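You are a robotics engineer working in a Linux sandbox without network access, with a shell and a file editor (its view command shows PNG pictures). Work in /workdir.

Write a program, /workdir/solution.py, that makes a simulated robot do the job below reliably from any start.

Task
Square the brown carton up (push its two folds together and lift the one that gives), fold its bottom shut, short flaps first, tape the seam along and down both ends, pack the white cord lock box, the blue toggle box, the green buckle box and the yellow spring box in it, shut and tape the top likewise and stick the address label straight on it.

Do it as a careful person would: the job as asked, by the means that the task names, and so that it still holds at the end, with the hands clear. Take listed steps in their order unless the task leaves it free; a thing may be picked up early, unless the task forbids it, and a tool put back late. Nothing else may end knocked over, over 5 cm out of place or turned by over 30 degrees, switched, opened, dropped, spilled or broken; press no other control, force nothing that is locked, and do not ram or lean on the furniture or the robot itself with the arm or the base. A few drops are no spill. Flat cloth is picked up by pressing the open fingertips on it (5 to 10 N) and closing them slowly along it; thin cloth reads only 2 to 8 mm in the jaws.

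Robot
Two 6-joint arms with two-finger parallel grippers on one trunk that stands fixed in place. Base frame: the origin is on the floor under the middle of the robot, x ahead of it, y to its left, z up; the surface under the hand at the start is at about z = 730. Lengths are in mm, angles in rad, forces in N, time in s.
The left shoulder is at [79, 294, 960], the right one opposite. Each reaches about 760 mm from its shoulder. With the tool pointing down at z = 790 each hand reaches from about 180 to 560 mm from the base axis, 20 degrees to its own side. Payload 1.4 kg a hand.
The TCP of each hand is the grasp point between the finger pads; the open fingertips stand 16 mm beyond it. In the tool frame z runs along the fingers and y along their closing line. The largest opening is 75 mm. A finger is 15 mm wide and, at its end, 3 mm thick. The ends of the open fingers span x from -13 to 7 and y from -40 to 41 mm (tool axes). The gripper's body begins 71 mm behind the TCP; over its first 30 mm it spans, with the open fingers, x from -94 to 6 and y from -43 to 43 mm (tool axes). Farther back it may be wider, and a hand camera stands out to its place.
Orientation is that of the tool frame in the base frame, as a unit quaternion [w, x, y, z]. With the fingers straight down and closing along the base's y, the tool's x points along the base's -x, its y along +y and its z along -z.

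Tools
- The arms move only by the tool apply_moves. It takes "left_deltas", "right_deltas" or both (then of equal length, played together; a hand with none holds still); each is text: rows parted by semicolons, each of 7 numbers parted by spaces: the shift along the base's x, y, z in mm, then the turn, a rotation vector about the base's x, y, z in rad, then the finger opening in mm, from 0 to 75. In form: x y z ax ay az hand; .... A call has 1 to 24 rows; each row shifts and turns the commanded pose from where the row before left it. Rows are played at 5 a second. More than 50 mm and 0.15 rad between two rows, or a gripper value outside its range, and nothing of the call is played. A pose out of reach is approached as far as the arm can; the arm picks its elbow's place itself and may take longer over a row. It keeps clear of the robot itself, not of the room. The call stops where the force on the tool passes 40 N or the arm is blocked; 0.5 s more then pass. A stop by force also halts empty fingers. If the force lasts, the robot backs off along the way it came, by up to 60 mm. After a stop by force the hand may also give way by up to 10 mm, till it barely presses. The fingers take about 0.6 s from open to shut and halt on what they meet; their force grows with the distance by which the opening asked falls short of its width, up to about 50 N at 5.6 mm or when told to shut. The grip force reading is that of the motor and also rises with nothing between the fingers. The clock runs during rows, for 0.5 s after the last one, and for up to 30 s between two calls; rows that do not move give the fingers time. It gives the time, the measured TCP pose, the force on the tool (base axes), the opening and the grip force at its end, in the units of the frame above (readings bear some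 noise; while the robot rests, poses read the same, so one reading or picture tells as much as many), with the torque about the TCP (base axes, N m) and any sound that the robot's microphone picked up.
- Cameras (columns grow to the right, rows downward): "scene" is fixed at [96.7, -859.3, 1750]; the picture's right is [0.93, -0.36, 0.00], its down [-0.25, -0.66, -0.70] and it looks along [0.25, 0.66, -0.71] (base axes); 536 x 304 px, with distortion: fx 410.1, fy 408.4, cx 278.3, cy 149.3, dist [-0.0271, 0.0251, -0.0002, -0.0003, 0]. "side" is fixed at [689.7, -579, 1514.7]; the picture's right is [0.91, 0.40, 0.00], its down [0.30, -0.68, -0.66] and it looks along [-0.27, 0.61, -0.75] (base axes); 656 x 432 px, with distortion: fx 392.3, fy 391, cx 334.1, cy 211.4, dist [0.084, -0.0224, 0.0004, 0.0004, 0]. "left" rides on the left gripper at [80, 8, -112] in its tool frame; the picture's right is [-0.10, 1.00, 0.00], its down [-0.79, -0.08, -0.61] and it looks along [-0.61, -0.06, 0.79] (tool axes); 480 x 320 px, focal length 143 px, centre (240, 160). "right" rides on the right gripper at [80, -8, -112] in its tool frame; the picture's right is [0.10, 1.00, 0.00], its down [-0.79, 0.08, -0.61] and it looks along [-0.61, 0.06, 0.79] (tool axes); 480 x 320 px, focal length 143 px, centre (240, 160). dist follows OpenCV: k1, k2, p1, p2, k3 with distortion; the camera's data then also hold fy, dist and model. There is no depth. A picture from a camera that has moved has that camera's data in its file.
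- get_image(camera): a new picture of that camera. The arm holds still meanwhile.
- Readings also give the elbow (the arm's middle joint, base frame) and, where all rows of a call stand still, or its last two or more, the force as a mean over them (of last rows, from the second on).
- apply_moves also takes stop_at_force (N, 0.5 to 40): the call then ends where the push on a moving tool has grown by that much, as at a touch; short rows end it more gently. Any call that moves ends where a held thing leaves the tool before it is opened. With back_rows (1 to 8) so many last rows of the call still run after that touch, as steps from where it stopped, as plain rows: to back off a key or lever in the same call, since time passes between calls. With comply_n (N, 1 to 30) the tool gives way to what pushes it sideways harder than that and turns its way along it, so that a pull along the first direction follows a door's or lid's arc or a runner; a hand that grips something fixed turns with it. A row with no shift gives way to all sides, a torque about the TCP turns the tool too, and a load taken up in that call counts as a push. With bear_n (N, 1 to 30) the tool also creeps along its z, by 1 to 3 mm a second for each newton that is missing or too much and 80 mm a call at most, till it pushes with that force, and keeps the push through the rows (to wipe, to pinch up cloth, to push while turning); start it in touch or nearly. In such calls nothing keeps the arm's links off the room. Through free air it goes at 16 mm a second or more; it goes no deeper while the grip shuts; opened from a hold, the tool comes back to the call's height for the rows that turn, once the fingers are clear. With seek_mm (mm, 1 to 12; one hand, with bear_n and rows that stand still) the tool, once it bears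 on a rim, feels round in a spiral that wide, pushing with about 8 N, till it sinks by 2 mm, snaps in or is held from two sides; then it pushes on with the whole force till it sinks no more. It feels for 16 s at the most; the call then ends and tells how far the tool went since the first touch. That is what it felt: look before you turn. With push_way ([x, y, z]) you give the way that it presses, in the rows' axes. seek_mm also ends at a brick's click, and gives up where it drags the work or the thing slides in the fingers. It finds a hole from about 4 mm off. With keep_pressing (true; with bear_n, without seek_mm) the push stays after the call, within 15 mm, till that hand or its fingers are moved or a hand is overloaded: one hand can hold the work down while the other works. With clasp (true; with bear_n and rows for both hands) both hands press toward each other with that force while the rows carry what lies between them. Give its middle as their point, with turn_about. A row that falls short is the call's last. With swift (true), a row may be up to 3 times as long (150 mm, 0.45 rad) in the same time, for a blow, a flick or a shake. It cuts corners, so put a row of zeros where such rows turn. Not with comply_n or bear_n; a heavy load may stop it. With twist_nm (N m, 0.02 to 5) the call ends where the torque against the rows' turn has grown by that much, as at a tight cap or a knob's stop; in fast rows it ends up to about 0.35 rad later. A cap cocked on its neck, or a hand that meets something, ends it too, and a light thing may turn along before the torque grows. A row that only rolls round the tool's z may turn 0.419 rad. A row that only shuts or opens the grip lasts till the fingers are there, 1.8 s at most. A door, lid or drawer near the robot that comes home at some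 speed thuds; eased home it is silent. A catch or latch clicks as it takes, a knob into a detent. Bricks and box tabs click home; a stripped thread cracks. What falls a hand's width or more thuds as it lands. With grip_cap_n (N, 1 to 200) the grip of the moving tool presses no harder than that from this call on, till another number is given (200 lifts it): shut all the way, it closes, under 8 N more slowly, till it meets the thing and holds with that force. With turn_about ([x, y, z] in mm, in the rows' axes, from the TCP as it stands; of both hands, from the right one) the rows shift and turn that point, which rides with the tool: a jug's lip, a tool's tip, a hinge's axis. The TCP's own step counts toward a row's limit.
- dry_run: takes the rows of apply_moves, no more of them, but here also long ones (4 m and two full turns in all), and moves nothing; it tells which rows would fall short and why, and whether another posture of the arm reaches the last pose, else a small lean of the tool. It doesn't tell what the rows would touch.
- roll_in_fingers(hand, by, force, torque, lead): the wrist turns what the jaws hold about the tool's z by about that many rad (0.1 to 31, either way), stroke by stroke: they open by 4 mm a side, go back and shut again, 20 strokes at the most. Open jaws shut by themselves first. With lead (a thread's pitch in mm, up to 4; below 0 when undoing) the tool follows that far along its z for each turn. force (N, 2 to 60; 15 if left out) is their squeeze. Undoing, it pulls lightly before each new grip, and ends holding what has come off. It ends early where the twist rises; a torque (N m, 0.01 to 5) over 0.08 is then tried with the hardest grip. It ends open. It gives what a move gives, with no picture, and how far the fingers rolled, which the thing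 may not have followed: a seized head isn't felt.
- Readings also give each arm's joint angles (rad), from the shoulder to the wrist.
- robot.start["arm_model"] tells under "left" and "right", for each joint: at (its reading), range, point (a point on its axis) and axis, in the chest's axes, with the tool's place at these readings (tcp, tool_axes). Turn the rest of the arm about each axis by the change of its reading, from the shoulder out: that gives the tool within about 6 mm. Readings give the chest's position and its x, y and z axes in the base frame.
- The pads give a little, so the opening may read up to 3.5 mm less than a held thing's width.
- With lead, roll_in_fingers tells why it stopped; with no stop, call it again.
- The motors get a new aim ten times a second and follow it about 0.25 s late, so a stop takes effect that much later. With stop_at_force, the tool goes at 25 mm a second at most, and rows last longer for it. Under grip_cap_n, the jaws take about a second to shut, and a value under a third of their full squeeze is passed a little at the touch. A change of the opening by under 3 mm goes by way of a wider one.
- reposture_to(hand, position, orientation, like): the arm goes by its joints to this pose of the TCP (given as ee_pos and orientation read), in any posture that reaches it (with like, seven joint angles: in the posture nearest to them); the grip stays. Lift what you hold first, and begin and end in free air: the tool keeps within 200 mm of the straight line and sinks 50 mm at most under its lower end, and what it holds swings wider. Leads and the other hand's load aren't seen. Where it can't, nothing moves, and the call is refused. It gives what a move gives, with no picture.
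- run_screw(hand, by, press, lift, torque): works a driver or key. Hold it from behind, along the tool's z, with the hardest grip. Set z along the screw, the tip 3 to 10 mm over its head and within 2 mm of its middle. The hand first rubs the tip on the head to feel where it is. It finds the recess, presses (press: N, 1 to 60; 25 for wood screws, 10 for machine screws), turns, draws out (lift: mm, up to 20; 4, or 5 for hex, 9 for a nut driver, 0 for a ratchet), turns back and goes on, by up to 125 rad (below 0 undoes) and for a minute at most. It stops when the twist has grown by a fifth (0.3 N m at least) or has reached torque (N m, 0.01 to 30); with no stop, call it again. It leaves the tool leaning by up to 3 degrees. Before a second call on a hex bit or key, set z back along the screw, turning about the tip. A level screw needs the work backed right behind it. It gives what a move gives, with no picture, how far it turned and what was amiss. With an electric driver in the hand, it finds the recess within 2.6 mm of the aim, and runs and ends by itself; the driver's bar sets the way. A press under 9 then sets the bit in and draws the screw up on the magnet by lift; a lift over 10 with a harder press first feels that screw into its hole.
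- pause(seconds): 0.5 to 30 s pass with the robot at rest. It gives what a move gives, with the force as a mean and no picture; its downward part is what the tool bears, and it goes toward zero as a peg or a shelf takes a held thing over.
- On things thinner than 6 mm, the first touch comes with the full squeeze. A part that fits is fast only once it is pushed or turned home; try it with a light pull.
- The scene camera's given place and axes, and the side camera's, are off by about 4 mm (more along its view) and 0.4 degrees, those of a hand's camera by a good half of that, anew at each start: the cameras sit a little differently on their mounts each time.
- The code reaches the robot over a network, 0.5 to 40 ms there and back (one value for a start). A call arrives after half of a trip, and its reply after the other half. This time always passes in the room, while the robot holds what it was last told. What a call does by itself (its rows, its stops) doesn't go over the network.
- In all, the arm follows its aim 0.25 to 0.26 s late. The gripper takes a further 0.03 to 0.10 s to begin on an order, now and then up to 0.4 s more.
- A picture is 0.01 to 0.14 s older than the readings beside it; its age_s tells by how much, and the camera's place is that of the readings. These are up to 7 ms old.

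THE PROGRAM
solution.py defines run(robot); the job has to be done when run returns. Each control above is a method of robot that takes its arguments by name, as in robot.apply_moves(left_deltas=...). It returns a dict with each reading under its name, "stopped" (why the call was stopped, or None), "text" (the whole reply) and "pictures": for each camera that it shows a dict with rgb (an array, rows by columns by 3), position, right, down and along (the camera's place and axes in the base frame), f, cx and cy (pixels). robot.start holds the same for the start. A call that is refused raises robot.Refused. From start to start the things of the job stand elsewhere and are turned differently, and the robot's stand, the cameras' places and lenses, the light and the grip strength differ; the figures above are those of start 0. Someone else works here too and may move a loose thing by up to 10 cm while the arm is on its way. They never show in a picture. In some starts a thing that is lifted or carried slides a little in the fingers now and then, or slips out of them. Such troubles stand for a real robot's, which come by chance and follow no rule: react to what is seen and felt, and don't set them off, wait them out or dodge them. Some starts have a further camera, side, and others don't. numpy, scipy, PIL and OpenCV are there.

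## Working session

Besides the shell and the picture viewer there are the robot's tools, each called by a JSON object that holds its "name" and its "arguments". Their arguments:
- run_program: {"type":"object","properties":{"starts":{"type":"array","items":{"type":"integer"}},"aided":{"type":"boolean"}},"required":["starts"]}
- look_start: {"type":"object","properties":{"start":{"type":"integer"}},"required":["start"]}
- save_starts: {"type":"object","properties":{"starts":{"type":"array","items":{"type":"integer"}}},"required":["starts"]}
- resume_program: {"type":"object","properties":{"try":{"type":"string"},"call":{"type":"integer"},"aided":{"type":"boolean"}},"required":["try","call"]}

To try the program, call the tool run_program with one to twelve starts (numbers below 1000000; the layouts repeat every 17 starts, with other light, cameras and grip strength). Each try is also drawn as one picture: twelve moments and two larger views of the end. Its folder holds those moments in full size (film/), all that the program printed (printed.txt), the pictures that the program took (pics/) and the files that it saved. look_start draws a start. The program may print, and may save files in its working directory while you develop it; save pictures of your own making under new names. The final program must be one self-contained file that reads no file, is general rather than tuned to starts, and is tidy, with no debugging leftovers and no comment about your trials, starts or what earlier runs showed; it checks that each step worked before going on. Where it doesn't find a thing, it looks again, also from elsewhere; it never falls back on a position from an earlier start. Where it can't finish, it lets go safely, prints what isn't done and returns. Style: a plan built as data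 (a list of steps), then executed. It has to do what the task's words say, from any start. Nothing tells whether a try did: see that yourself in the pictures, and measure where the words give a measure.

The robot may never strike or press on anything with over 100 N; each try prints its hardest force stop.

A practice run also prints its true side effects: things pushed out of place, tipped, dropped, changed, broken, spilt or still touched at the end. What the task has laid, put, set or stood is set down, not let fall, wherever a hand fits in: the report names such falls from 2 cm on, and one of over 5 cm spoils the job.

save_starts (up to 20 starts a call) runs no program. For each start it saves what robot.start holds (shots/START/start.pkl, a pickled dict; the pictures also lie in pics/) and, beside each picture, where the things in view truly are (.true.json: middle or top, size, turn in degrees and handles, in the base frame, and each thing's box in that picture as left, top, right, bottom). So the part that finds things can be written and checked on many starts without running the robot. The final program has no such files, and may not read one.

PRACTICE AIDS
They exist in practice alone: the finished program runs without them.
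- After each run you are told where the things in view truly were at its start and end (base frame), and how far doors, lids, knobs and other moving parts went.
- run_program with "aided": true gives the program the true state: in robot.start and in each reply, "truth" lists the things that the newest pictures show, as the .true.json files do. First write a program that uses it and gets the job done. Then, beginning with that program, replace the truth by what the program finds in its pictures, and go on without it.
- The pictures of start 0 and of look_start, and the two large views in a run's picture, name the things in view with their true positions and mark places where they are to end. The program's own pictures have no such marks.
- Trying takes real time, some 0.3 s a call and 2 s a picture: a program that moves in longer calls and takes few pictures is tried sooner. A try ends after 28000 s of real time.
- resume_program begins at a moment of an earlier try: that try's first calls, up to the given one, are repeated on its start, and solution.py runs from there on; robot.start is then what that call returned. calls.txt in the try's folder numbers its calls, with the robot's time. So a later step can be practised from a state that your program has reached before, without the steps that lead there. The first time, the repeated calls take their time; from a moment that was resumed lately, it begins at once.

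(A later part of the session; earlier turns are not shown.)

```bash
cd /workdir; cat src/f_holds.py
```

```text
# ---------------------------------------------------------------------------
# Choosing hand poses. Nothing moves here, so work places can be tried out in thought.
# ---------------------------------------------------------------------------

Choice = collections.namedtuple("Choice", "merit poses hand gap")

AT_TIP = shift(3, 0, -TIP)                  # puts the middle of the fingertips at a frame's origin
OWN_END = {"left": 0, "right": 2}           # the short side of the carton that a hand works at
SHORT_FOLD = (-20, 0, 30, 60, 95, 125, 145, 160)
ON_STACK = 95                               # a short flap lies on the boxes
LONG_FOLD = (-14, 0, 15, 30, 45, 60, 75, 90)
SHORT_PUSH, LONG_PUSH, HOLD_PUSH = 4.5, 8, 19    # to fold a flap, and to hold flaps down
AMPLE = 18                                  # merit that needs no bettering
ROLL_DOWN = 0.25                            # the share of a tumble that is made on the table
BRINK = 12                                  # things are kept this far from the table's edge
TAPING_GRIP = shift(-54, -17, -4) @ pointing(0, 0, 180)
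HOVER = shift(z=-60)                        # from a grip back to where the hand waits
BOX_GAP, GUN_GAP, LABEL_GAP = 60, 60, 40    # openings beside these things

# Angle of the short walls and push between the folds, as the flat carton opens.
OPENING = ((0, 7), (6, 10), (6, 16), (7, 22), (9, 26), (13, 26), (19, 20), (30, 11), (45, 7), (60, 5), (74, 4))
STOP_GAP = 7                                # the left fingers stand this far from their fold
OVERBEND = (100, 115, 128, 140)

# Along the seam and layer of each box. They are stacked under the right short flap, which
# can then be held down on them, and leave the left one room to be creased right in.
SLOTS = ((-50, 0), (15, 0), (-58, 1), (2, 1))
LABEL_ASIDE = 32                            # from the seam to the label's middle
LABEL_THIRD = 38

# The roller's way: along the seam, above the top, and how far the gun's head swings back.
REACH = END + ROLLER_RADIUS
STROKE = {"over": (-REACH - 25, 25, -3), "before": (-REACH - 20, -52, -3),
          "start": (-REACH, -52, -3), "rise": (-REACH, -8, 0),
          "on": (-HALF_LENGTH + 8, ROLLER_RADIUS, 0), "tacked": (-35, ROLLER_RADIUS, 0),
          "off": (HALF_LENGTH - 12, ROLLER_RADIUS, -10), "cut": (REACH + 1, -6, -24)}


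def touching(poses, normal):
    """Poses whose fingertips' middle is on a surface, moved so that they just touch it."""
    corners = (TIP_CORNERS - TIP_CORNERS.mean(0)) @ np.swapaxes(poses[..., :3, :3], -1, -2)
    return moved(poses, -(corners * normal[..., None, :]).sum(-1).min(-1)[..., None] * normal)


def first_touch(poses, plate, height):
    """The point of the shut fingers that lies deepest in a plate, which faces x and ends at some z."""
    points = carry(inv(plate) @ poses, SHUT_FINGERS)
    deepest = np.where(points[..., 2] < height, points[..., 0], np.inf).argmin(-1)
    return np.take_along_axis(points, deepest[..., None, None], -2)[..., 0, :]


def long_push(carton, side, slope, size):
    return -size * carton.flap(side, np.clip(slope, 25, 90))[:3, 0]


def gun_on(carton, along, above, swing):
    """Pose of the gun with its roller at a place of the stroke."""
    return (carton.pose @ shift(along, 0, TOP + above) @ turn("y", 90 + swing) @ turn("x", -90)
            @ shift(*-ROLLER))


def roller_push(carton, place):
    """The force that makes the tape stick at a place of the stroke."""
    return 5 * carton.pose[:3, 0] * (place in ("start", "rise")) - 6.5 * Z * (place in ("on", "tacked", "off"))


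def tumble_between(carton, goal):
    """The quarter turn about its length, if any, that takes a carton to a goal."""
    return wrap(90 * round(azimuth(carton.pose[2, 1:3]) / 90 - azimuth(goal.pose[2, 1:3]) / 90))


def carton_way(carton, goal):
    """The carton at moments of its way to a goal. From a tumble it lands on an edge and rolls down."""
    tumble, goal = tumble_between(carton, goal), rested(goal)
    landing = goal.at(goal.pose @ turn("x", -ROLL_DOWN * tumble))
    edge = landing.points()[:, 2].argmin()
    landing = rested(landing.at(moved(landing.pose, goal.points()[edge] - landing.points()[edge])))
    aloft = (1 - ROLL_DOWN) * tumble
    way = [carton.at(blend(carton.pose, landing.pose @ turn("x", -aloft), share) @ turn("x", share * aloft))
           for share in np.linspace(0, 1, 5)]
    return [carton] + [rested(moment, 16 if tumble else 5) for moment in way] + [landing, goal]


def clasped_walls(hand, way):
    """The wall that faces a hand, at each moment of the carton's way.

    The frame is at the point from which the carton hangs as it is to land.
    """
    side = max(range(4), key=lambda side: -SIGN[hand] * way[3].wall(side)[1, 0])
    pivot = point_of(inv(way[-1].wall(side)), *way[-1].balance_point() + 14 * Z)
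    return np.array([moment.wall(side) for moment in way]) @ shift(0, *np.clip(pivot[1:], -24, 24))


def sliding_way(thing, goal):
    return [thing.at(blend(thing.pose, goal.pose, share)) for share in np.linspace(0, 1, 4)]


def bed_of(carton):
    """Frame on the table under the left fold of the lying carton, x along it."""
    return spot(*point_of(carton.wall(3), y=HALF_LENGTH)[:2], TABLE, yaw_of(carton.pose))


def right_fold(angle):
    """The fold that gives, in the frame of bed_of."""
    radius = 2 * HALF_WIDTH + 5 * sin(angle)
    return shift(-2 * HALF_LENGTH - CARD * sin(angle) - radius * cos(angle), 0, radius * sin(angle) + CARD)


def box_grips(offsets, leans, tilts):
    """Tool poses in a box's frame, across its width, and how awkward each is."""
    end, offset, lean, tilt = combinations((0, 180), offsets, leans, tilts)
    grips = (turn("z", end) @ shift(offset, 0, 3 - abs(tilt) / 9) @ turn("x", tilt) @ pointing(180, lean)
             @ shift(z=abs(lean) / 5) @ AT_TIP)
    return grips, abs(lean) / 6 + abs(tilt)


def lifting_grips(name, thing):
    """Tool poses in the frame of a box or the gun, from the side that is up, and how awkward each is."""
    face = FACES[(thing.pose @ FACES)[:, 2, 2].argmax()]
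    if name == "gun":
        along, end, lean = combinations((-54, -62, -70), (0, 180), range(-10, 41, 10))
        return (shift(along, -17) @ face @ shift(z=-4 * abs(face[2, 2])) @ pointing(0, lean, end),
                abs(lean) / 3 - along / 3)
    grips, cost = box_grips((0,) if thing.shaken else (0, 15), range(-20, 51, 10), (0,) if thing.shaken else range(-24, 25, 8))
    return face @ shift(z=abs(face[:3, 2]) @ BOX_HALF - BOX_HALF[2]) @ grips, cost


def righting(thing, way):
    """A thing after at most a quarter turn toward upright, and how it leans, and how high, when let go for that."""
    tilt, axis = tilt_of(thing.pose), unit(np.cross(Z, thing.pose[2, :3]))
    if tilt > 135:
        return thing.at(thing.pose @ turn("x", 90 * way)), turn("x", -18 * way), 18
    whole, lean = (twist(np.r_[0, 0, 0, np.radians(angle) * axis]) for angle in (tilt, -35 * (tilt > 45)))
    return thing.at(thing.pose @ whole), lean, 9 * (tilt > 45)


class Planner(Mover):
    def choose(self, hand, poses, gap, cost=0, **conditions):
        merit = self.merit(hand, poses, gap, **conditions)
        best = np.argmax(merit - cost - 50 * (merit <= 0) + self.whim * self.random.random(len(merit)))
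        return Choice(merit[best], poses[best], hand, gap)

    def on_carton(self, hand, poses, gap, cost, states, **conditions):
        """The best of poses that touch the carton, which is in given states meanwhile."""
        return self.choose(hand, poses, gap, cost, near=[[state] for state in states],
                           skip=("carton",), **conditions)

    def pick_poses(self, hand, name, grips, gap, cost=0, places=None):
        """A hand over and at a thing, with the same grip at each of some places."""
        places = places or [self.things[name]]
        poses = [place.pose @ grips @ back for place in places for back in (HOVER, np.eye(4))]
        return self.choose(hand, np.stack(poses, 1), gap, cost, skip=(name, "table"),
                           near=[[self.things["table"], place.solid()] for place in places for _ in range(2)], margin=5)

    def drag_poses(self, hand, name, way, at, directions=range(-90, 91, 15), rolls=(0, 90, -90), gap=0, **conditions):
        """The fingertips at a point of a thing, all along its way over the table."""
        direction, lean, roll = combinations(directions, (10, 25, 35, 45, 55), rolls)
        tips = np.array([point_of(moment.pose, *at) for moment in way])
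        tips = np.vstack([tips[0] + 45 * Z, tips, tips[-1] + 45 * Z])
        poses = touching(shift(*tips.T) @ pointing(direction, lean, roll)[:, None] @ AT_TIP, Z)
        return self.choose(hand, poses, gap, lean / 4, skip=(name, "table"), margin=3,
                           near=[[moment, self.things["table"]] for moment in way[:1] + way], **conditions)

    def sliding_poses(self, way):
        """Both hands on the flat carton, as far apart as they can well be."""
        beside = None
        for hand in HANDS:
            options = []
            for along, across in ((130, 0), (130, 80), (130, -80), (60, 90), (60, -90)):
                options.append(self.drag_poses(hand, "carton", way, (-SIGN[hand] * along, 2 * CARD, across), beside=beside))
                if options[-1].merit > AMPLE / 2:
                    break
            choice = max(options, key=operator.attrgetter("merit"))
            yield choice
            beside = self.sweep(hand, choice.poses, 0).reshape(len(choice.poses), -1, 4)

    def at_folds(self, hand, carton, angles, tools, gap, above=0, slants=turn("x", vec(0, -10, -20, -30))):
        """Tool poses given in the frame of bed_of, with the first of some slants that does well."""
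        carton = carton.at(carton.pose @ shift(STOP_GAP))
        poses = np.stack([bed_of(carton) @ shift(*origin(place)) @ slants @ tool for place, tool in tools], 1)
        lowest = carry(poses, TIP_CORNERS)[..., 2].min(-1)
        poses = moved(poses, np.maximum(TABLE + above - lowest, 0)[..., None] * Z)
        return self.choose(hand, poses, gap, 7 * np.arange(len(slants)), skip=("carton", "table"),
                           near=[[carton.opened(max(angle, 2)), self.things["table"]] for angle in angles])

    def stop_poses(self, carton, angles):
        """The left fingers over and on the table beside the left fold, as the walls rise.

        The flat carton gives most easily if just a corner of them meets it, level with the crease.
        """
        stations = [(45, angles[0])] + [(0, angle) for angle in angles]
        corner = {} if angles[0] else {"slants": turn("z", vec(22, 35, 48))}
        tools = [(shift(6 if corner else 2.5, 0, z), pointing(0, -max(32, angle - 52), 90) @ AT_TIP)
                 for z, angle in stations]
        return self.at_folds("left", carton, [angle for _, angle in stations], tools, 0, **corner)

    def lift_poses(self, carton):
        """The shut right fingers over, before and against the right fold, as it rises.

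        They lean over the carton: it opens only if they bear on the upper edge of the fold.
        """
        angles = [angle for angle, _ in OPENING]
        tools = [(right_fold(angle), pointing(0, -10 - angle / 18, 90)
                  @ shift(0, -3, np.interp(angle, (0, 10, 60), (0, 5, 20))) @ AT_TIP) for angle in angles]
        before = [(moved(tools[0][0], (-22, 0, z)), tools[0][1]) for z in (45, 0)]
        return self.at_folds("right", carton, [0, 0] + angles, before + tools, 0, above=1)

    def hook_poses(self, carton, angles):
        """The open right fingers over, before and astride the right fold."""
        def hook(depth):
            return pointing(0, 22, 90) @ shift(0, OPEN / 2, depth) @ AT_TIP

        tools = ([(moved(right_fold(angles[0]), (-30, 0, z)), hook(20)) for z in (45, 0)]
                 + [(right_fold(angle), hook(22)) for angle in angles]
                 + [(right_fold(angle), hook(28)) for angle in OVERBEND])
        return self.at_folds("right", carton, [angles[0]] * 2 + [*angles, *OVERBEND], tools, OPEN)

    def squaring_poses(self, carton):
        yield self.lift_poses(carton)
        yield self.stop_poses(carton, (0, OPENING[-1][0]))
        yield self.stop_poses(carton, (22, OVERBEND[0]))
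        yield self.hook_poses(carton, (22, 60))

    def packing_poses(self, carton, number, name=None, box=None):
        """The left hand over and at a box, if one is given, and on its way down into the carton."""
        along, layer = SLOTS[number]
        grips, cost = box_grips((14, 26), (0, 8, 16), (0,))
        k, tilt, pitch, across = combinations(range(len(grips)), (0, 6, 12), (10, 25), (0, 10))
        grips, cost = grips[k.astype(int)], cost[k.astype(int)] + tilt / 4 + across / 10
        height = -SHORT_HINGE + CARD / 2 + (2 * layer + 1) * BOX_HALF[2]
        drop = np.maximum(4 + BOX_HALF[1] * sin(tilt), 0 if layer else 11)
        slot = carton.pose @ shift(along, across, height + drop) @ turn("z", 90)
        rise = LONG_HINGE + FLAP + 45 - height
        poses = [moved(slot, share * rise * Z) @ turn("x", tilt) @ turn("y", share ** 2 * pitch) @ grips
                 for share in (1, 0.7, 0.35, 0)]
        poses = [pose @ inv(grips) @ turn("z", 180 * (grips[:, 0, 0] < 0)) @ grips for pose in poses]
        near = [[carton]] * len(poses)
        if box:
            poses = [box.pose @ grips @ HOVER, box.pose @ grips] + poses
            near = [[self.things["table"], carton]] * 2 + near
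        return self.choose("left", np.stack(poses, 1), BOX_GAP + 4, cost, near=near, margin=3,
                           skip=("carton", "table", name))

    def label_poses(self, carton):
        """One hand at the feeder and on the carton with the label, the other pressing it on, and its place there."""
        label, options = self.things["label"], []
        veer, first, lean, roll, facing, side = combinations(range(-30, 31, 15), (44, 52, 60, 68), (62, 68), (90, -90),
                                                             (0, 180), (1, -1))
        taking, laying = (shift(-LABEL_THIRD - 1) @ pointing(veer, angle, roll) @ AT_TIP for angle in (first, lean))
        goals = carton.pose @ shift(0, side * LABEL_ASIDE, TOP + 3) @ turn("z", facing)
        poses = np.stack([label.pose @ shift(x, 0, z) @ taking for x, z in ((-45, 14), (0, 0), (-25, 55))]
                         + [goals @ shift(x, 0, z) @ laying for x, z in ((15, 75), (0, 0), (-55, 12))], 1)
        for hand in HANDS:
            hold = self.choose(hand, poses, 12, abs(veer) / 2 + (68 - lean) / 2 + 68 - first - side - roll / 90,
                               near=[[self.things["feeder"]]] * 3 + [[carton]] * 3, skip=("carton", "label", "feeder"))
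            goal = inv(carton.pose) @ goals[(poses == hold.poses).all((1, 2, 3)).argmax()]
            options.append((hold, hold if hold.merit < -6 else self.press_poses(
                OTHER[hand], carton, [point_of(goal, 5)[:2]], beside=self.sweep(hand, hold.poses[4], 12)), goal))
        return max(options, key=lambda option: min(option[0].merit, option[1].merit))

    def labelling_poses(self, carton):
        return self.label_poses(carton)[:2]

    def clasp_poses(self, hand, way):
        """Shut fingers against a wall: before, all along the carton's way, and after.

        The carton can swivel on the fingertips, so they need to follow only a share of its turn.
        """
        tumble, walls = tumble_between(way[0], way[-1]), clasped_walls(hand, way) @ shift(CARD / 2)
        phase, slant, side, behind = combinations(range(0, 360, 10 if tumble else 20), (20, 29, 38, 50), (-1, 1),
                                                  (0,) if tumble else (0, 0.35, 0.7))
        rolled = SIGN[hand] * ROLL_DOWN * tumble * np.eye(len(way))[-1]
        swivel = -behind[:, None] * wrap(yaw_of(walls) - yaw_of(walls[3]))
        grips = turn("y", -90) @ turn("z", phase) @ turn("x", side * slant) @ AT_TIP
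        poses = touching(walls @ turn("x", rolled) @ turn("z", swivel) @ grips[:, None], walls[:, :3, 0])
        before, after = (moved(poses[:, [k]], 22 * walls[k, :3, 0]) for k in (0, -1))
        return self.on_carton(hand, np.concatenate([before, poses, after], 1), 0,
                              abs(slant - 38) / 4 + 6 * behind, way[:1] + way + way[-1:])

    def straddle_poses(self, carton, **conditions):
        """Open left fingers above and on the two long flaps, ahead of the gun."""
        lean, swing, roll, along = combinations(range(10, 61, 10), range(-45, 46, 9), (0, 180), (45, 70))
        poses = touching(carton.pose @ shift(along, 0, TOP) @ pointing(180 + swing, lean, roll) @ AT_TIP, Z)
        return self.on_carton("left", np.stack([moved(poses, 70 * Z), poses], 1), OPEN,
                              abs(swing) / 3 + abs(lean - 35) / 10 + along / 8,
                              [carton.shut()] * 2, pushes=np.outer((0, -HOLD_PUSH), Z), **conditions)

    def stroke_poses(self, carton, gun):
        """The right hand's poses along the stroke, for a gun held as given."""
        poses = np.array([gun_on(carton, *place) for place in STROKE.values()]) @ inv(gun.pose)
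        pushes = np.array([roller_push(carton, place) for place in STROKE])
        return self.on_carton("right", poses[None], 22, 0, [carton.shut()] * len(poses), held=gun,
                              pushes=pushes, at=point_of(gun.pose, *ROLLER))

    def sweep(self, hand, poses, gap, held=None):
        """All the balls of an arm at some poses."""
        arm = self.arms[hand]
        return arm.balls(arm.solve(poses)[0], gap, held).reshape(-1, 4)

    def taping_poses(self, carton, gun=make_gun().at(inv(TAPING_GRIP))):
        """The stroke, and the hold on both flaps while it starts."""
        stroke = self.stroke_poses(carton, gun)
        yield stroke
        yield self.straddle_poses(carton, beside=self.sweep("right", stroke.poses[[2, 5]], 22, gun) + vec(0, 0, 0, 20))

    def push_poses(self, hand, carton, side):
        """Fingers that push a long flap shut from outside.

        Best they lean over its edge: then they bear down from the start and do not tip the carton.
        """
        direction, lean, roll = combinations(range(0, 360, 20), (15, 25, 35, 45, 55), range(0, 360, 30))
        flaps = np.array([carton.flap(side, angle) @ shift(CARD / 2) for angle in LONG_FOLD])
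        tips = touching(shift(*point_of(flaps, z=60).T) @ pointing(direction, lean, roll)[:, None] @ AT_TIP,
                        flaps[:, :3, 0])
        touch = first_touch(tips, flaps, FLAP)
        poses = moved(tips, -touch[..., :1] * flaps[:, :3, 0] - touch[:, 1:2, 1:2] / 2 * flaps[0, :3, 1])
        cost = self.awkwardness(hand, carton, direction) + abs(touch[:, 1, 0] + 12) / 2
        pushes = np.array([long_push(carton, side, angle + 12, (LONG_PUSH + 4) * (angle >= 0)) for angle in LONG_FOLD])
        return self.on_carton(hand, poses, 0, cost,
                              [carton.folded({side: max(angle, 0)}) for angle in LONG_FOLD], pushes=pushes)

    def backing_poses(self, hand, carton, side, **conditions):
        """A fingertip before and against a long wall, just under its crease."""
        direction, lean, roll = combinations(range(0, 360, 20), (15, 25, 35, 45, 55), range(0, 360, 30))
        wall = carton.wall(side) @ shift(CARD / 2, 0, LONG_HINGE - 14)
        tips = shift(*origin(wall)) @ pointing(direction, lean, roll) @ AT_TIP
        offsets = vec(20, 0)[:, None] * X - first_touch(tips, wall, 14)[:, None] * vec(1, 1, 0)
        poses = moved(tips[:, None], offsets @ wall[:3, :3].T)
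        return self.on_carton(hand, poses, 0, self.awkwardness(hand, carton, direction),
                              [carton.folding(4 - side)] * 2, pushes=np.outer((0, -LONG_PUSH), wall[:3, 0]), **conditions)

    def awkwardness(self, hand, carton, direction):
        """A cost for a hand that does not come from its own end of the carton."""
        return abs(wrap(direction + 180 - yaw_of(carton.wall(OWN_END[hand])))) / 15

    def short_flap_poses(self, hand, carton, most=180):
        """A fingertip that folds a short flap in, with the palm between the long flaps."""
        side, angles = OWN_END[hand], np.minimum(SHORT_FOLD, most)
        first, aside, roll = combinations((25, 35, 45), (-12, -6, 0, 6, 12), (90, -90))
        poses = []
        for angle in angles:
            lean = first * np.interp(angle, (0, 95, 150), (1, 0.55, 0.04))
            tool = carton.wall(side) @ turn("x", aside) @ pointing(180, lean, roll)
            across = carton.wall(side)[:3, 1]
            centring = np.clip(-(tool[:, :3, :3] @ vec(-40, 0, -85)) @ across, -42, 42)
            tool[:, :3, 3] = point_of(carton.flap(side, angle), 4, 0, 55) + centring[:, None] * across
            poses.append(tool @ AT_TIP)
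        states = [carton.folded({side: max(angle, 0) if angle < 130 else np.nan}) for angle in angles]
        return self.on_carton(hand, np.stack(poses, 1), 0, abs(aside) / 3 + (45 - first) / 5, states)

    def press_poses(self, hand, carton, places, height=TOP, **conditions):
        """A fingertip above and on the top, at one of some places (along, across)."""
        direction, lean, roll, k = combinations(range(0, 360, 30), (10, 25, 40, 52), range(0, 360, 45),
                                                range(len(places)))
        along, across = np.array(places, float)[k.astype(int)].T
        poses = touching(carton.pose @ shift(along, across, height) @ pointing(direction, lean, roll) @ AT_TIP, Z)
        return self.on_carton(hand, np.stack([moved(poses, 50 * Z), poses], 1), 0, k,
                              [carton] * 2, pushes=np.outer((0, -15), Z), **conditions)

    def long_flap_poses(self, carton, side, packed=False):
        """The hand that pushes a long flap shut, its poses, and those of the other hand.

        The other hand backs the opposite wall or, on the boxes, holds the short flap down.
        """
        options = []
        for hand in ("left",) if packed else ("right", "left")[::int(sin(90 * side))]:
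            push = self.push_poses(hand, carton, side)
            beside = self.sweep(hand, push.poses[[1, -1]], 0)
            if packed:
                hold = self.press_poses("right", carton.folded({2: ON_STACK}).folding(side),
                                        [(-62, -across * sin(90 * side)) for across in (26, 38)],
                                        SHORT_HINGE - 8, beside=beside)
            else:
                hold = self.backing_poses(OTHER[hand], carton, 4 - side, beside=beside)
            options.append((hand, push, hold))
            if min(push.merit, hold.merit) > AMPLE:
                break
        return max(options, key=lambda option: min(option[1].merit, option[2].merit))

    def folding_poses(self, carton, packed):
        """All that it still takes to shut the upper flaps."""
        if carton.flaps[0, SHORT_SIDES].min() < FOLDED:
            carton = carton.folded(dict.fromkeys(range(4), 0))
            yield self.short_flap_poses("left", carton)
            yield self.short_flap_poses("right", carton, ON_STACK if packed else 180)
        if carton.flaps[0, FAR] < FOLDED:
            yield from self.long_flap_poses(carton.folded({0: 90, 2: 90}), FAR, packed)[1:]
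        if carton.flaps[0, NEAR] < FOLDED:
            yield from self.long_flap_poses(carton.folded({0: 90, 2: 90, FAR: 53}), NEAR)[1:]

    def filling_poses(self, carton):
        """All that packing the carton and shutting it on the boxes takes."""
        for number in range(len(BOXES) - 1):
            yield self.packing_poses(carton, number)
        yield from self.folding_poses(carton, True)

    def turning_poses(self, carton, motion):
        """A clasp that gives the carton a turn in its own frame."""
        for hand in HANDS:
            yield self.clasp_poses(hand, carton_way(carton, carton.at(carton.pose @ motion)))

    def footing(self, thing, skip, room=0):
        """What a thing on the table has to spare (mm) from the edge and, beyond some room, from the others."""
        inside = (TABLE_HALF - abs(carry(inv(self.things["table"].pose), thing.feet())[:, :2])).min()
        return min(inside - BRINK, block_distance(thing.points(), self.obstacles(skip + ("table",))).min() - 8 - room)

    def best_place(self, places, needs, least=0):
        """The first of some places where all needs are amply met, or else the best."""
        best, most = None, least
        for count, place in enumerate(itertools.islice(places, 60 if least else 500)):
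            merit = np.inf
            for choice in needs(place):
                merit = min(merit, choice.merit)
                if merit <= most:
                    break
            if merit > most:
                best, most = place, merit
            if best and most > AMPLE * (1 - count / 70):
                break
        return best

    def free_places(self, name, thing, ideal, yaws, spread=(180, 270), room=0):
        """A thing at free places of the table, those near an ideal (x, y, yaw) first."""
        level = inv(spot(*origin(thing.pose)[:2], 0, yaw_of(thing.pose))) @ rested(thing).pose
        x, y, yaw = combinations(range(-spread[0], spread[0] + 1, 30), range(-spread[1], spread[1] + 1, 45), yaws)
        poses = (spot(ideal[0] + x, ideal[1] + y, 0, yaw) @ level)[
            np.argsort(norm(np.c_[x, 0.6 * y, 3 * (yaw - ideal[2])], axis=1))]
        on_table = (abs(origin(inv(self.things["table"].pose) @ poses)[:, :2]) < TABLE_HALF).all(1)
        for place in map(thing.at, poses[on_table & (block_distance(origin(poses), self.obstacles((name, "table"))) > 40)]):
            if self.footing(place, (name,), room) > 0:
                yield place
```

```bash
cd /workdir; head -330 src/h_steps.py
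```

```text
# ---------------------------------------------------------------------------
# The steps of the job
# ---------------------------------------------------------------------------

CREASE_TIME = 14                            # seconds that a fold is held to make it stay
SLIDING = 3                                 # pull that a thing under a fingertip needs
LOOSE = (*BOXES, "gun")

# The hand that takes a loose thing, its opening on the way there, the thing's sizes where it is gripped,
# the squeeze that it bears, and the place (x, y, yaw) where it is least in the way.
Handling = collections.namedtuple("Handling", "hand gap sizes squeeze aside")
HANDLING = {"gun": Handling("right", GUN_GAP, (0, 22, 30), 200, (390, -480, 75)),
            **dict.fromkeys(BOXES, Handling("left", OPEN - 3, 2 * BOX_HALF, 20, (380, 420, 0)))}

# Where the carton is worked on: the hand poses that must be possible there, the ideal
# place (x, y, yaw) and the yaws that are tried.
Station = collections.namedtuple("Station", "needs ideal yaws")
SQUARING = Station(Planner.squaring_poses, (420, -90, 90), range(60, 121, 10))
FOLDING = Station(functools.partial(Planner.folding_poses, packed=False), (400, -10, 100), range(70, 131, 15))
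TAPING = Station(Planner.taping_poses, (430, -60, 124), (116, 124, 132))
HALF_TURNED = Station(functools.partial(Planner.turning_poses, motion=turn("z", -95)), (460, 0, 45), (40, 45, 52))
TURNED = Station(Planner.taping_poses, (440, -45, -52), (-44, -52, -60))
TUMBLING = Station(functools.partial(Planner.turning_poses, motion=turn("x", 90)), (425, -20, 90), (80, 90, 100))
FILLING = Station(Planner.filling_poses, (405, 60, 100), range(70, 121, 10))
CLOSING = FILLING._replace(needs=functools.partial(Planner.folding_poses, packed=True))
ASIDE = Station(lambda *_: (), (440, 150, 105), (75, 90, 105, 120, 135))
LABELLING = Station(Planner.labelling_poses, (450, 0, 90), range(60, 131, 10))


class Job(Watcher):
    def begin_step(self):
        self.whim, self.shunned = 0, []

    def think_again(self, trouble):
        """After a failed try: choose other poses and, at last or if room was lacking, another place for the carton."""
        self.whim += 4
        if "carton" in self.things and (isinstance(trouble, (NoRoom, NoWay)) or self.whim == 12):
            self.shunned.append(self.things["carton"].pose)

    def shuns(self, carton):
        return any(np.less(apart(carton.tidied().pose, pose), (55, 20)).all() for pose in self.shunned)

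    def get_ready(self):
        self.survey()
        self.gun_home, self.packed = self.things["gun"], []

    @contextlib.contextmanager
    def without(self, names):
        """Plan as if some things were out of the way."""
        self.ignored = names
        yield
        self.ignored = ()

    def loose(self):
        """The loose things that are on the table, the nearest first."""
        return sorted(set(LOOSE) & set(self.things), key=lambda name: norm(origin(self.things[name].pose)))

    def park(self, hand):
        """Take a hand out of the way, to its own side."""
        x, y, z, lean = combinations((230, 280, 340), (260, 320, 380), (980, 1040, 1120), (20, 40))
        poses = shift(x, -SIGN[hand] * y, z) @ pointing(0, lean)
        choice = self.choose(hand, poses[:, None], OPEN, abs(y - 350) / 20 + abs(x - 280) / 50 + z / 100,
                             held=self.arms[hand].held, beside=self.standing_balls(OTHER[hand]))
        if choice.merit > 0:
            self.travel(hand, choice.poses[0])

    def reach(self, *choices):
        """Bring hands to the first poses of their choices, one after the other."""
        def hindered(choice):
            poses, room = (choice.poses, 3 * ROOM) if len(choices) == 1 else (choice.poses[0], ROOM)
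            return ball_distance(self.sweep(choice.hand, poses, choice.gap, self.arms[choice.hand].held),
                                 self.standing_balls(OTHER[choice.hand])) < room

        if min(choice.merit for choice in choices) <= -6:
            raise NoRoom("no room for the hands")
        order = sorted(choices, key=hindered)
        for attempt in range(3):
            try:
                if attempt or hindered(order[0]):
                    self.park(OTHER[order[0].hand])
                for choice in order:
                    self.travel(choice.hand, choice.poses[0], None if self.arms[choice.hand].held else choice.gap)
                return
            except NoWay:
                order.reverse()
        raise NoWay("no free way for the hands")

    def approach(self, name, *choices):
        """Bring hands to a thing. Gives their poses, adjusted to what is seen from there."""
        before = self.things[name].pose
        self.reach(*choices)
        after = self.confirm(name).pose
        distance, angle = apart(before, after)
        if distance > 12 or angle > 7:
            raise Trouble(f"the {name} has moved")
        return [after @ inv(before) @ choice.poses for choice in choices]

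    def stand_clear(self):
        for hand in HANDS:
            with contextlib.suppress(NoWay):
                self.park(hand)

    def recover(self):
        """After a mishap, get back to empty hands that stand clear, as far as that can be done."""
        self.ignored, self.unknown = (), []
        for remedy in (self.ease_off, self.back_away, self.set_down, self.stand_clear, self.find_shaken):
            with contextlib.suppress(Trouble, self.robot.Refused):
                remedy()

    def ease_off(self):
        self.wait(1)
        for hand, arm in self.arms.items():
            if arm.held and arm.held.name in LOOSE and (hand == self.slipped or self.opening(hand) < 10):
                self.things[arm.held.name] = levelled(arm.held.at(arm.pose() @ arm.held.pose), shaken=True)
                arm.held = None
        self.slipped = None
        self.move({hand: [Aim(arm.pose(), arm.aim.gap)] for hand, arm in self.arms.items()}, SLOW, dwell=1)

    def back_away(self):
        """Draw the hands back, and lift them till they are free."""
        def hemmed_in(hand):
            balls = self.standing_balls(hand)
            return (block_distance(balls[:, :3], self.screens(HANDS)) - balls[:, 3]).min() < 10

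        self.nudge({hand: 25 * Z - 25 * arm.aim.pose[:3, 2] for hand, arm in self.arms.items()}, SLOW)
        for hand in filter(hemmed_in, 4 * HANDS):
            self.nudge({hand: 35 * Z}, SLOW)

    def set_down(self):
        """Put a box or the gun back where it was taken from."""
        for hand, arm in self.arms.items():
            if arm.held and arm.held.name in LOOSE:
                with contextlib.suppress(NoWay):
                    self.park(OTHER[hand])
                self.put(hand, arm.held.rest)

    def find_shaken(self):
        for name in self.loose():
            if self.things[name].shaken:
                self.see(name)

    # -- Loose things --------------------------------------------------------

    def pick(self, name, choice):
        """Take a thing from the table, with the first two poses of a choice."""
        hand, gap, sizes, squeeze, _ = HANDLING[name]
        arm, grip = self.arms[hand], self.approach(name, choice._replace(gap=gap))[0][1]
        thing = self.things[name]
        self.move({hand: [Aim(grip @ shift(z=-40), gap)]}, 10, dwell=1)
        self.settle(hand)
        self.move({hand: [Aim(grip, gap)]}, 10, dwell=1)
        self.grip(hand, 0, grip_cap_n=squeeze)
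        if abs(self.opening(hand) - sizes[abs(grip[:3, 1] @ thing.pose[:3, :3]).argmax()]) > 6:
            self.grip(hand, gap)
            self.things[name] = thing.at(thing.pose, shaken=True)
            raise Trouble(f"the fingers missed the {name}")
        arm.held = self.things.pop(name).at(inv(grip) @ thing.pose, name=name, rest=thing.pose)
        self.nudge({hand: 45 * Z - 25 * arm.aim.pose[:3, 2]}, 10)

    def put(self, hand, pose):
        """Set down what a hand holds."""
        arm = self.arms[hand]
        tool, gap = pose @ inv(arm.held.pose), min(self.opening(hand) + 26, OPEN - 3)
        self.travel(hand, moved(tool, 45 * Z - 15 * tool[:3, 2]))
        self.move({hand: [Aim(moved(tool, 20 * Z)), Aim(tool)]}, SLOW, dwell=1)
        self.things[arm.held.name], arm.held = arm.held.at(pose), None
        self.move({hand: [Aim(tool)]}, dwell=2)
        self.grip(hand, gap)
        self.move({hand: [Aim(tool @ HOVER, gap)]})

    def relocate(self, name, suitable=bool, ideal=None):
        """Move a box or the gun to a suitable place, near an ideal one or else off to the side.

        If it lies askew, it is set down so that it tips toward upright.
        """
        hand, gap, *_, aside = HANDLING[name]
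        for _ in range(2):
            if self.pick_poses(hand, name, lifting_grips(name, self.things[name])[0], gap).merit < 3:
                self.pull_nearer(name)
        thing, ideal = self.things[name], ideal or aside
        grips, cost = lifting_grips(name, thing)
        righted, lean, above = righting(thing, self.random.choice((-1, 1)))

        def released(place):
            return rested(place.at(place.pose @ lean), above)

        def needs(place):
            yield self.pick_poses(hand, name, grips, gap - 14 * (above > 0), cost, [thing, released(place)])

        yaws = ideal[2] + (np.arange(-180, 180, 20) if name == "gun" or above else np.arange(-100, 101, 25))
        goal = self.best_place(filter(suitable, self.free_places(name, righted, ideal, yaws, (300, 540), 10 + above)), needs)
        if goal is None:
            raise NoRoom(f"no place for the {name}")
        self.pick(name, next(needs(goal)))
        self.put(hand, released(goal).pose)
        self.things[name] = goal
        self.see(name)

    def set_upright(self, name):
        for _ in range(4):
            if not self.see(name).shaken:
                return
            self.relocate(name)
        raise Trouble(f"the {name} does not come to lie upright")

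    def lay_ready(self, name, poses_for):
        """See to it that a thing lies where it can be taken with certain poses, and give those."""
        self.set_upright(name)
        if poses_for(self.see(name)).merit < 4:
            self.relocate(name, lambda place: poses_for(place).merit > 10)
        return poses_for(self.things[name])

    def make_room(self, names, way, choices):
        """Clear some loose things from where the hands and the carton are going to be."""
        balls = np.vstack([self.sweep(choice.hand, choice.poses, choice.gap) for choice in choices]
                          + [np.pad(moment.points(), ((0, 0), (0, 1))) for moment in way[1:]])

        def room(thing):
            return (block_distance(balls[:, :3], thing.blocks()) - balls[:, 3]).min()

        for name in self.loose():
            if name in names and room(self.things[name]) < ROOM and room(self.see(name)) < ROOM:
                self.relocate(name, lambda place: room(place) > ROOM + 8)

    # -- Moving the carton ---------------------------------------------------

    def suits(self, station, carton, least):
        """Whether the carton can be worked on where it is."""
        return (min(station.yaws) - 12 < yaw_of(carton.pose) < max(station.yaws) + 12
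                and self.footing(carton, ("carton",)) > -8 and not self.shuns(carton)
                and all(choice.merit > least for choice in station.needs(self, carton)))

    def place_carton(self, station):
        """See to it that the carton is at a station."""
        for least in (AMPLE / 2, 1, 0, -3):
            if self.suits(station, self.see("carton"), least):
                return
            self.move_carton(station)
        raise Trouble("the carton does not get to its place")

    def move_carton(self, station, tumble=0):
        """Clear a place for a station and move the carton there, or as far toward it as one hold allows."""
        carton = self.see("carton")
        for name in self.loose():
            with contextlib.suppress(Trouble):
                self.confirm(name)
        flat = carton.skew < -80
        way_to = functools.partial(sliding_way if flat else carton_way, carton)

        def holds(way):
            return self.sliding_poses(way) if flat else (self.clasp_poses(hand, way) for hand in HANDS)

        def search(station, tumble, least):
            def needs(place):
                yield from station.needs(self, place.tidied())
                way = way_to(place)
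                if min(self.footing(moment, ("carton",)) for moment in way[2:-1]) > -12:
                    yield from holds(way)
                else:
                    yield Choice(-100, None, None, None)

            places = self.free_places("carton", carton.at(carton.pose @ turn("x", tumble)), *station[1:],
                                      room=14 if tumble else 4)
            goal = self.best_place(itertools.filterfalse(self.shuns, places), needs, least)
            return goal and (way_to(goal), list(needs(goal)))

        yaw, anywhere = (yaw_of(carton.pose) + station.ideal[2]) / 2, station._replace(needs=ASIDE.needs)
        if tumble:
            makeshifts = (anywhere, tumble, 0), (TUMBLING, 0, 0)
        else:
            halfway = anywhere._replace(ideal=(*station.ideal[:2], yaw), yaws=(yaw - 12, yaw, yaw + 12))
            makeshifts = (station, 0, 0), (halfway, 0, 0)
        for wish in ((station, tumble, AMPLE / 2), *makeshifts):
            for names in ((), BOXES, LOOSE)[:2 if station is TAPING else 3]:
                with self.without(names):
                    found = search(*wish)
                if found and np.less(apart(found[0][-1].pose, carton.pose), (12, 4)).all():
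                    return
                with contextlib.suppress(NoRoom):
                    if found:
                        self.make_room(names, *found)
                        return (self.drag if flat else self.clasp)("carton", found[0], list(holds(found[0])))
        raise Trouble("no place to work on the carton")

    def tumble(self, station, end):
        """Give the carton a quarter turn about its length, toward having a given end up."""
        carton = self.see("carton")
        rises = carton.at(carton.pose @ turn("x", -90)).tidied().upper_end() == end
        self.move_carton(station, -90 if rises else 90)

    def drag(self, name, way, choices):
        """Slide a thing over the table, under shut fingertips or pinched between open ones."""
        poses, gap = dict(zip([choice.hand for choice in choices], self.approach(name, *choices))), choices[0].gap
        push = Z * (0 if gap else -8)
        self.move({hand: [Aim(poses[hand][1], gap), Aim(poses[hand][1], 0, push)] for hand in poses}, SLOW, dwell=3)
        self.things[name] = way[-1]
        self.move({hand: [Aim(pose, 0, push + SLIDING * unit(origin(pose - before)))
                          for before, pose in zip(poses[hand][1:], poses[hand][2:-1])] for hand in poses}, SLOW)
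        self.move({hand: [Aim(self.arms[hand].pose()), Aim(self.arms[hand].pose(), gap)] for hand in poses}, SLOW, dwell=3)
        self.nudge(dict.fromkeys(poses, 45 * Z))

    def pull_nearer(self, name):
        """Slide a thing that cannot be lifted where it lies toward the middle of the arm's reach."""
        thing, (hand, gap, *_) = self.things[name], HANDLING[name]
        inward = (origin(ARM_BASE[hand]) - origin(thing.pose))[:2]
        home = azimuth(inward * (norm(inward) - 400))
        ways = [sliding_way(thing, thing.at(moved(thing.pose, length * heading(home + aside))))
                for length in (130, 90, 50) for aside in (0, 20, -20, 40, -40, 60, -60)]

        def hold(way):
            if name != "gun":
                return self.drag_poses(hand, name, way, BOX_HALF * thing.pose[2, :3])
            pinch = self.drag_poses(hand, name, way, HANDLE_END, [yaw_of(thing.pose)], [0], gap)
            if pinch.merit > 0 and not thing.shaken:
                return pinch
            return self.drag_poses(hand, name, way, ROLL + vec(ROLL_RADIUS, ROLL_RADIUS, 24) * thing.pose[2, :3])

        way = max(ways, key=lambda way: min(8, hold(way).merit, *(self.footing(moment, (name,)) for moment in way[1:])))
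        self.drag(name, way, [hold(way)])
        self.see(name)

    def clasp(self, name, way, choices):
        """Carry the carton between the two hands."""
        carton, poses = way[0], dict(zip(HANDS, self.approach(name, *choices)))
        squeeze = 5 + 1.3 * carton.weight
        paths = {}
        for hand in HANDS:
            bearing = [0] + [carton.weight / 2] * (len(way) - 3) + [0, 0]
```

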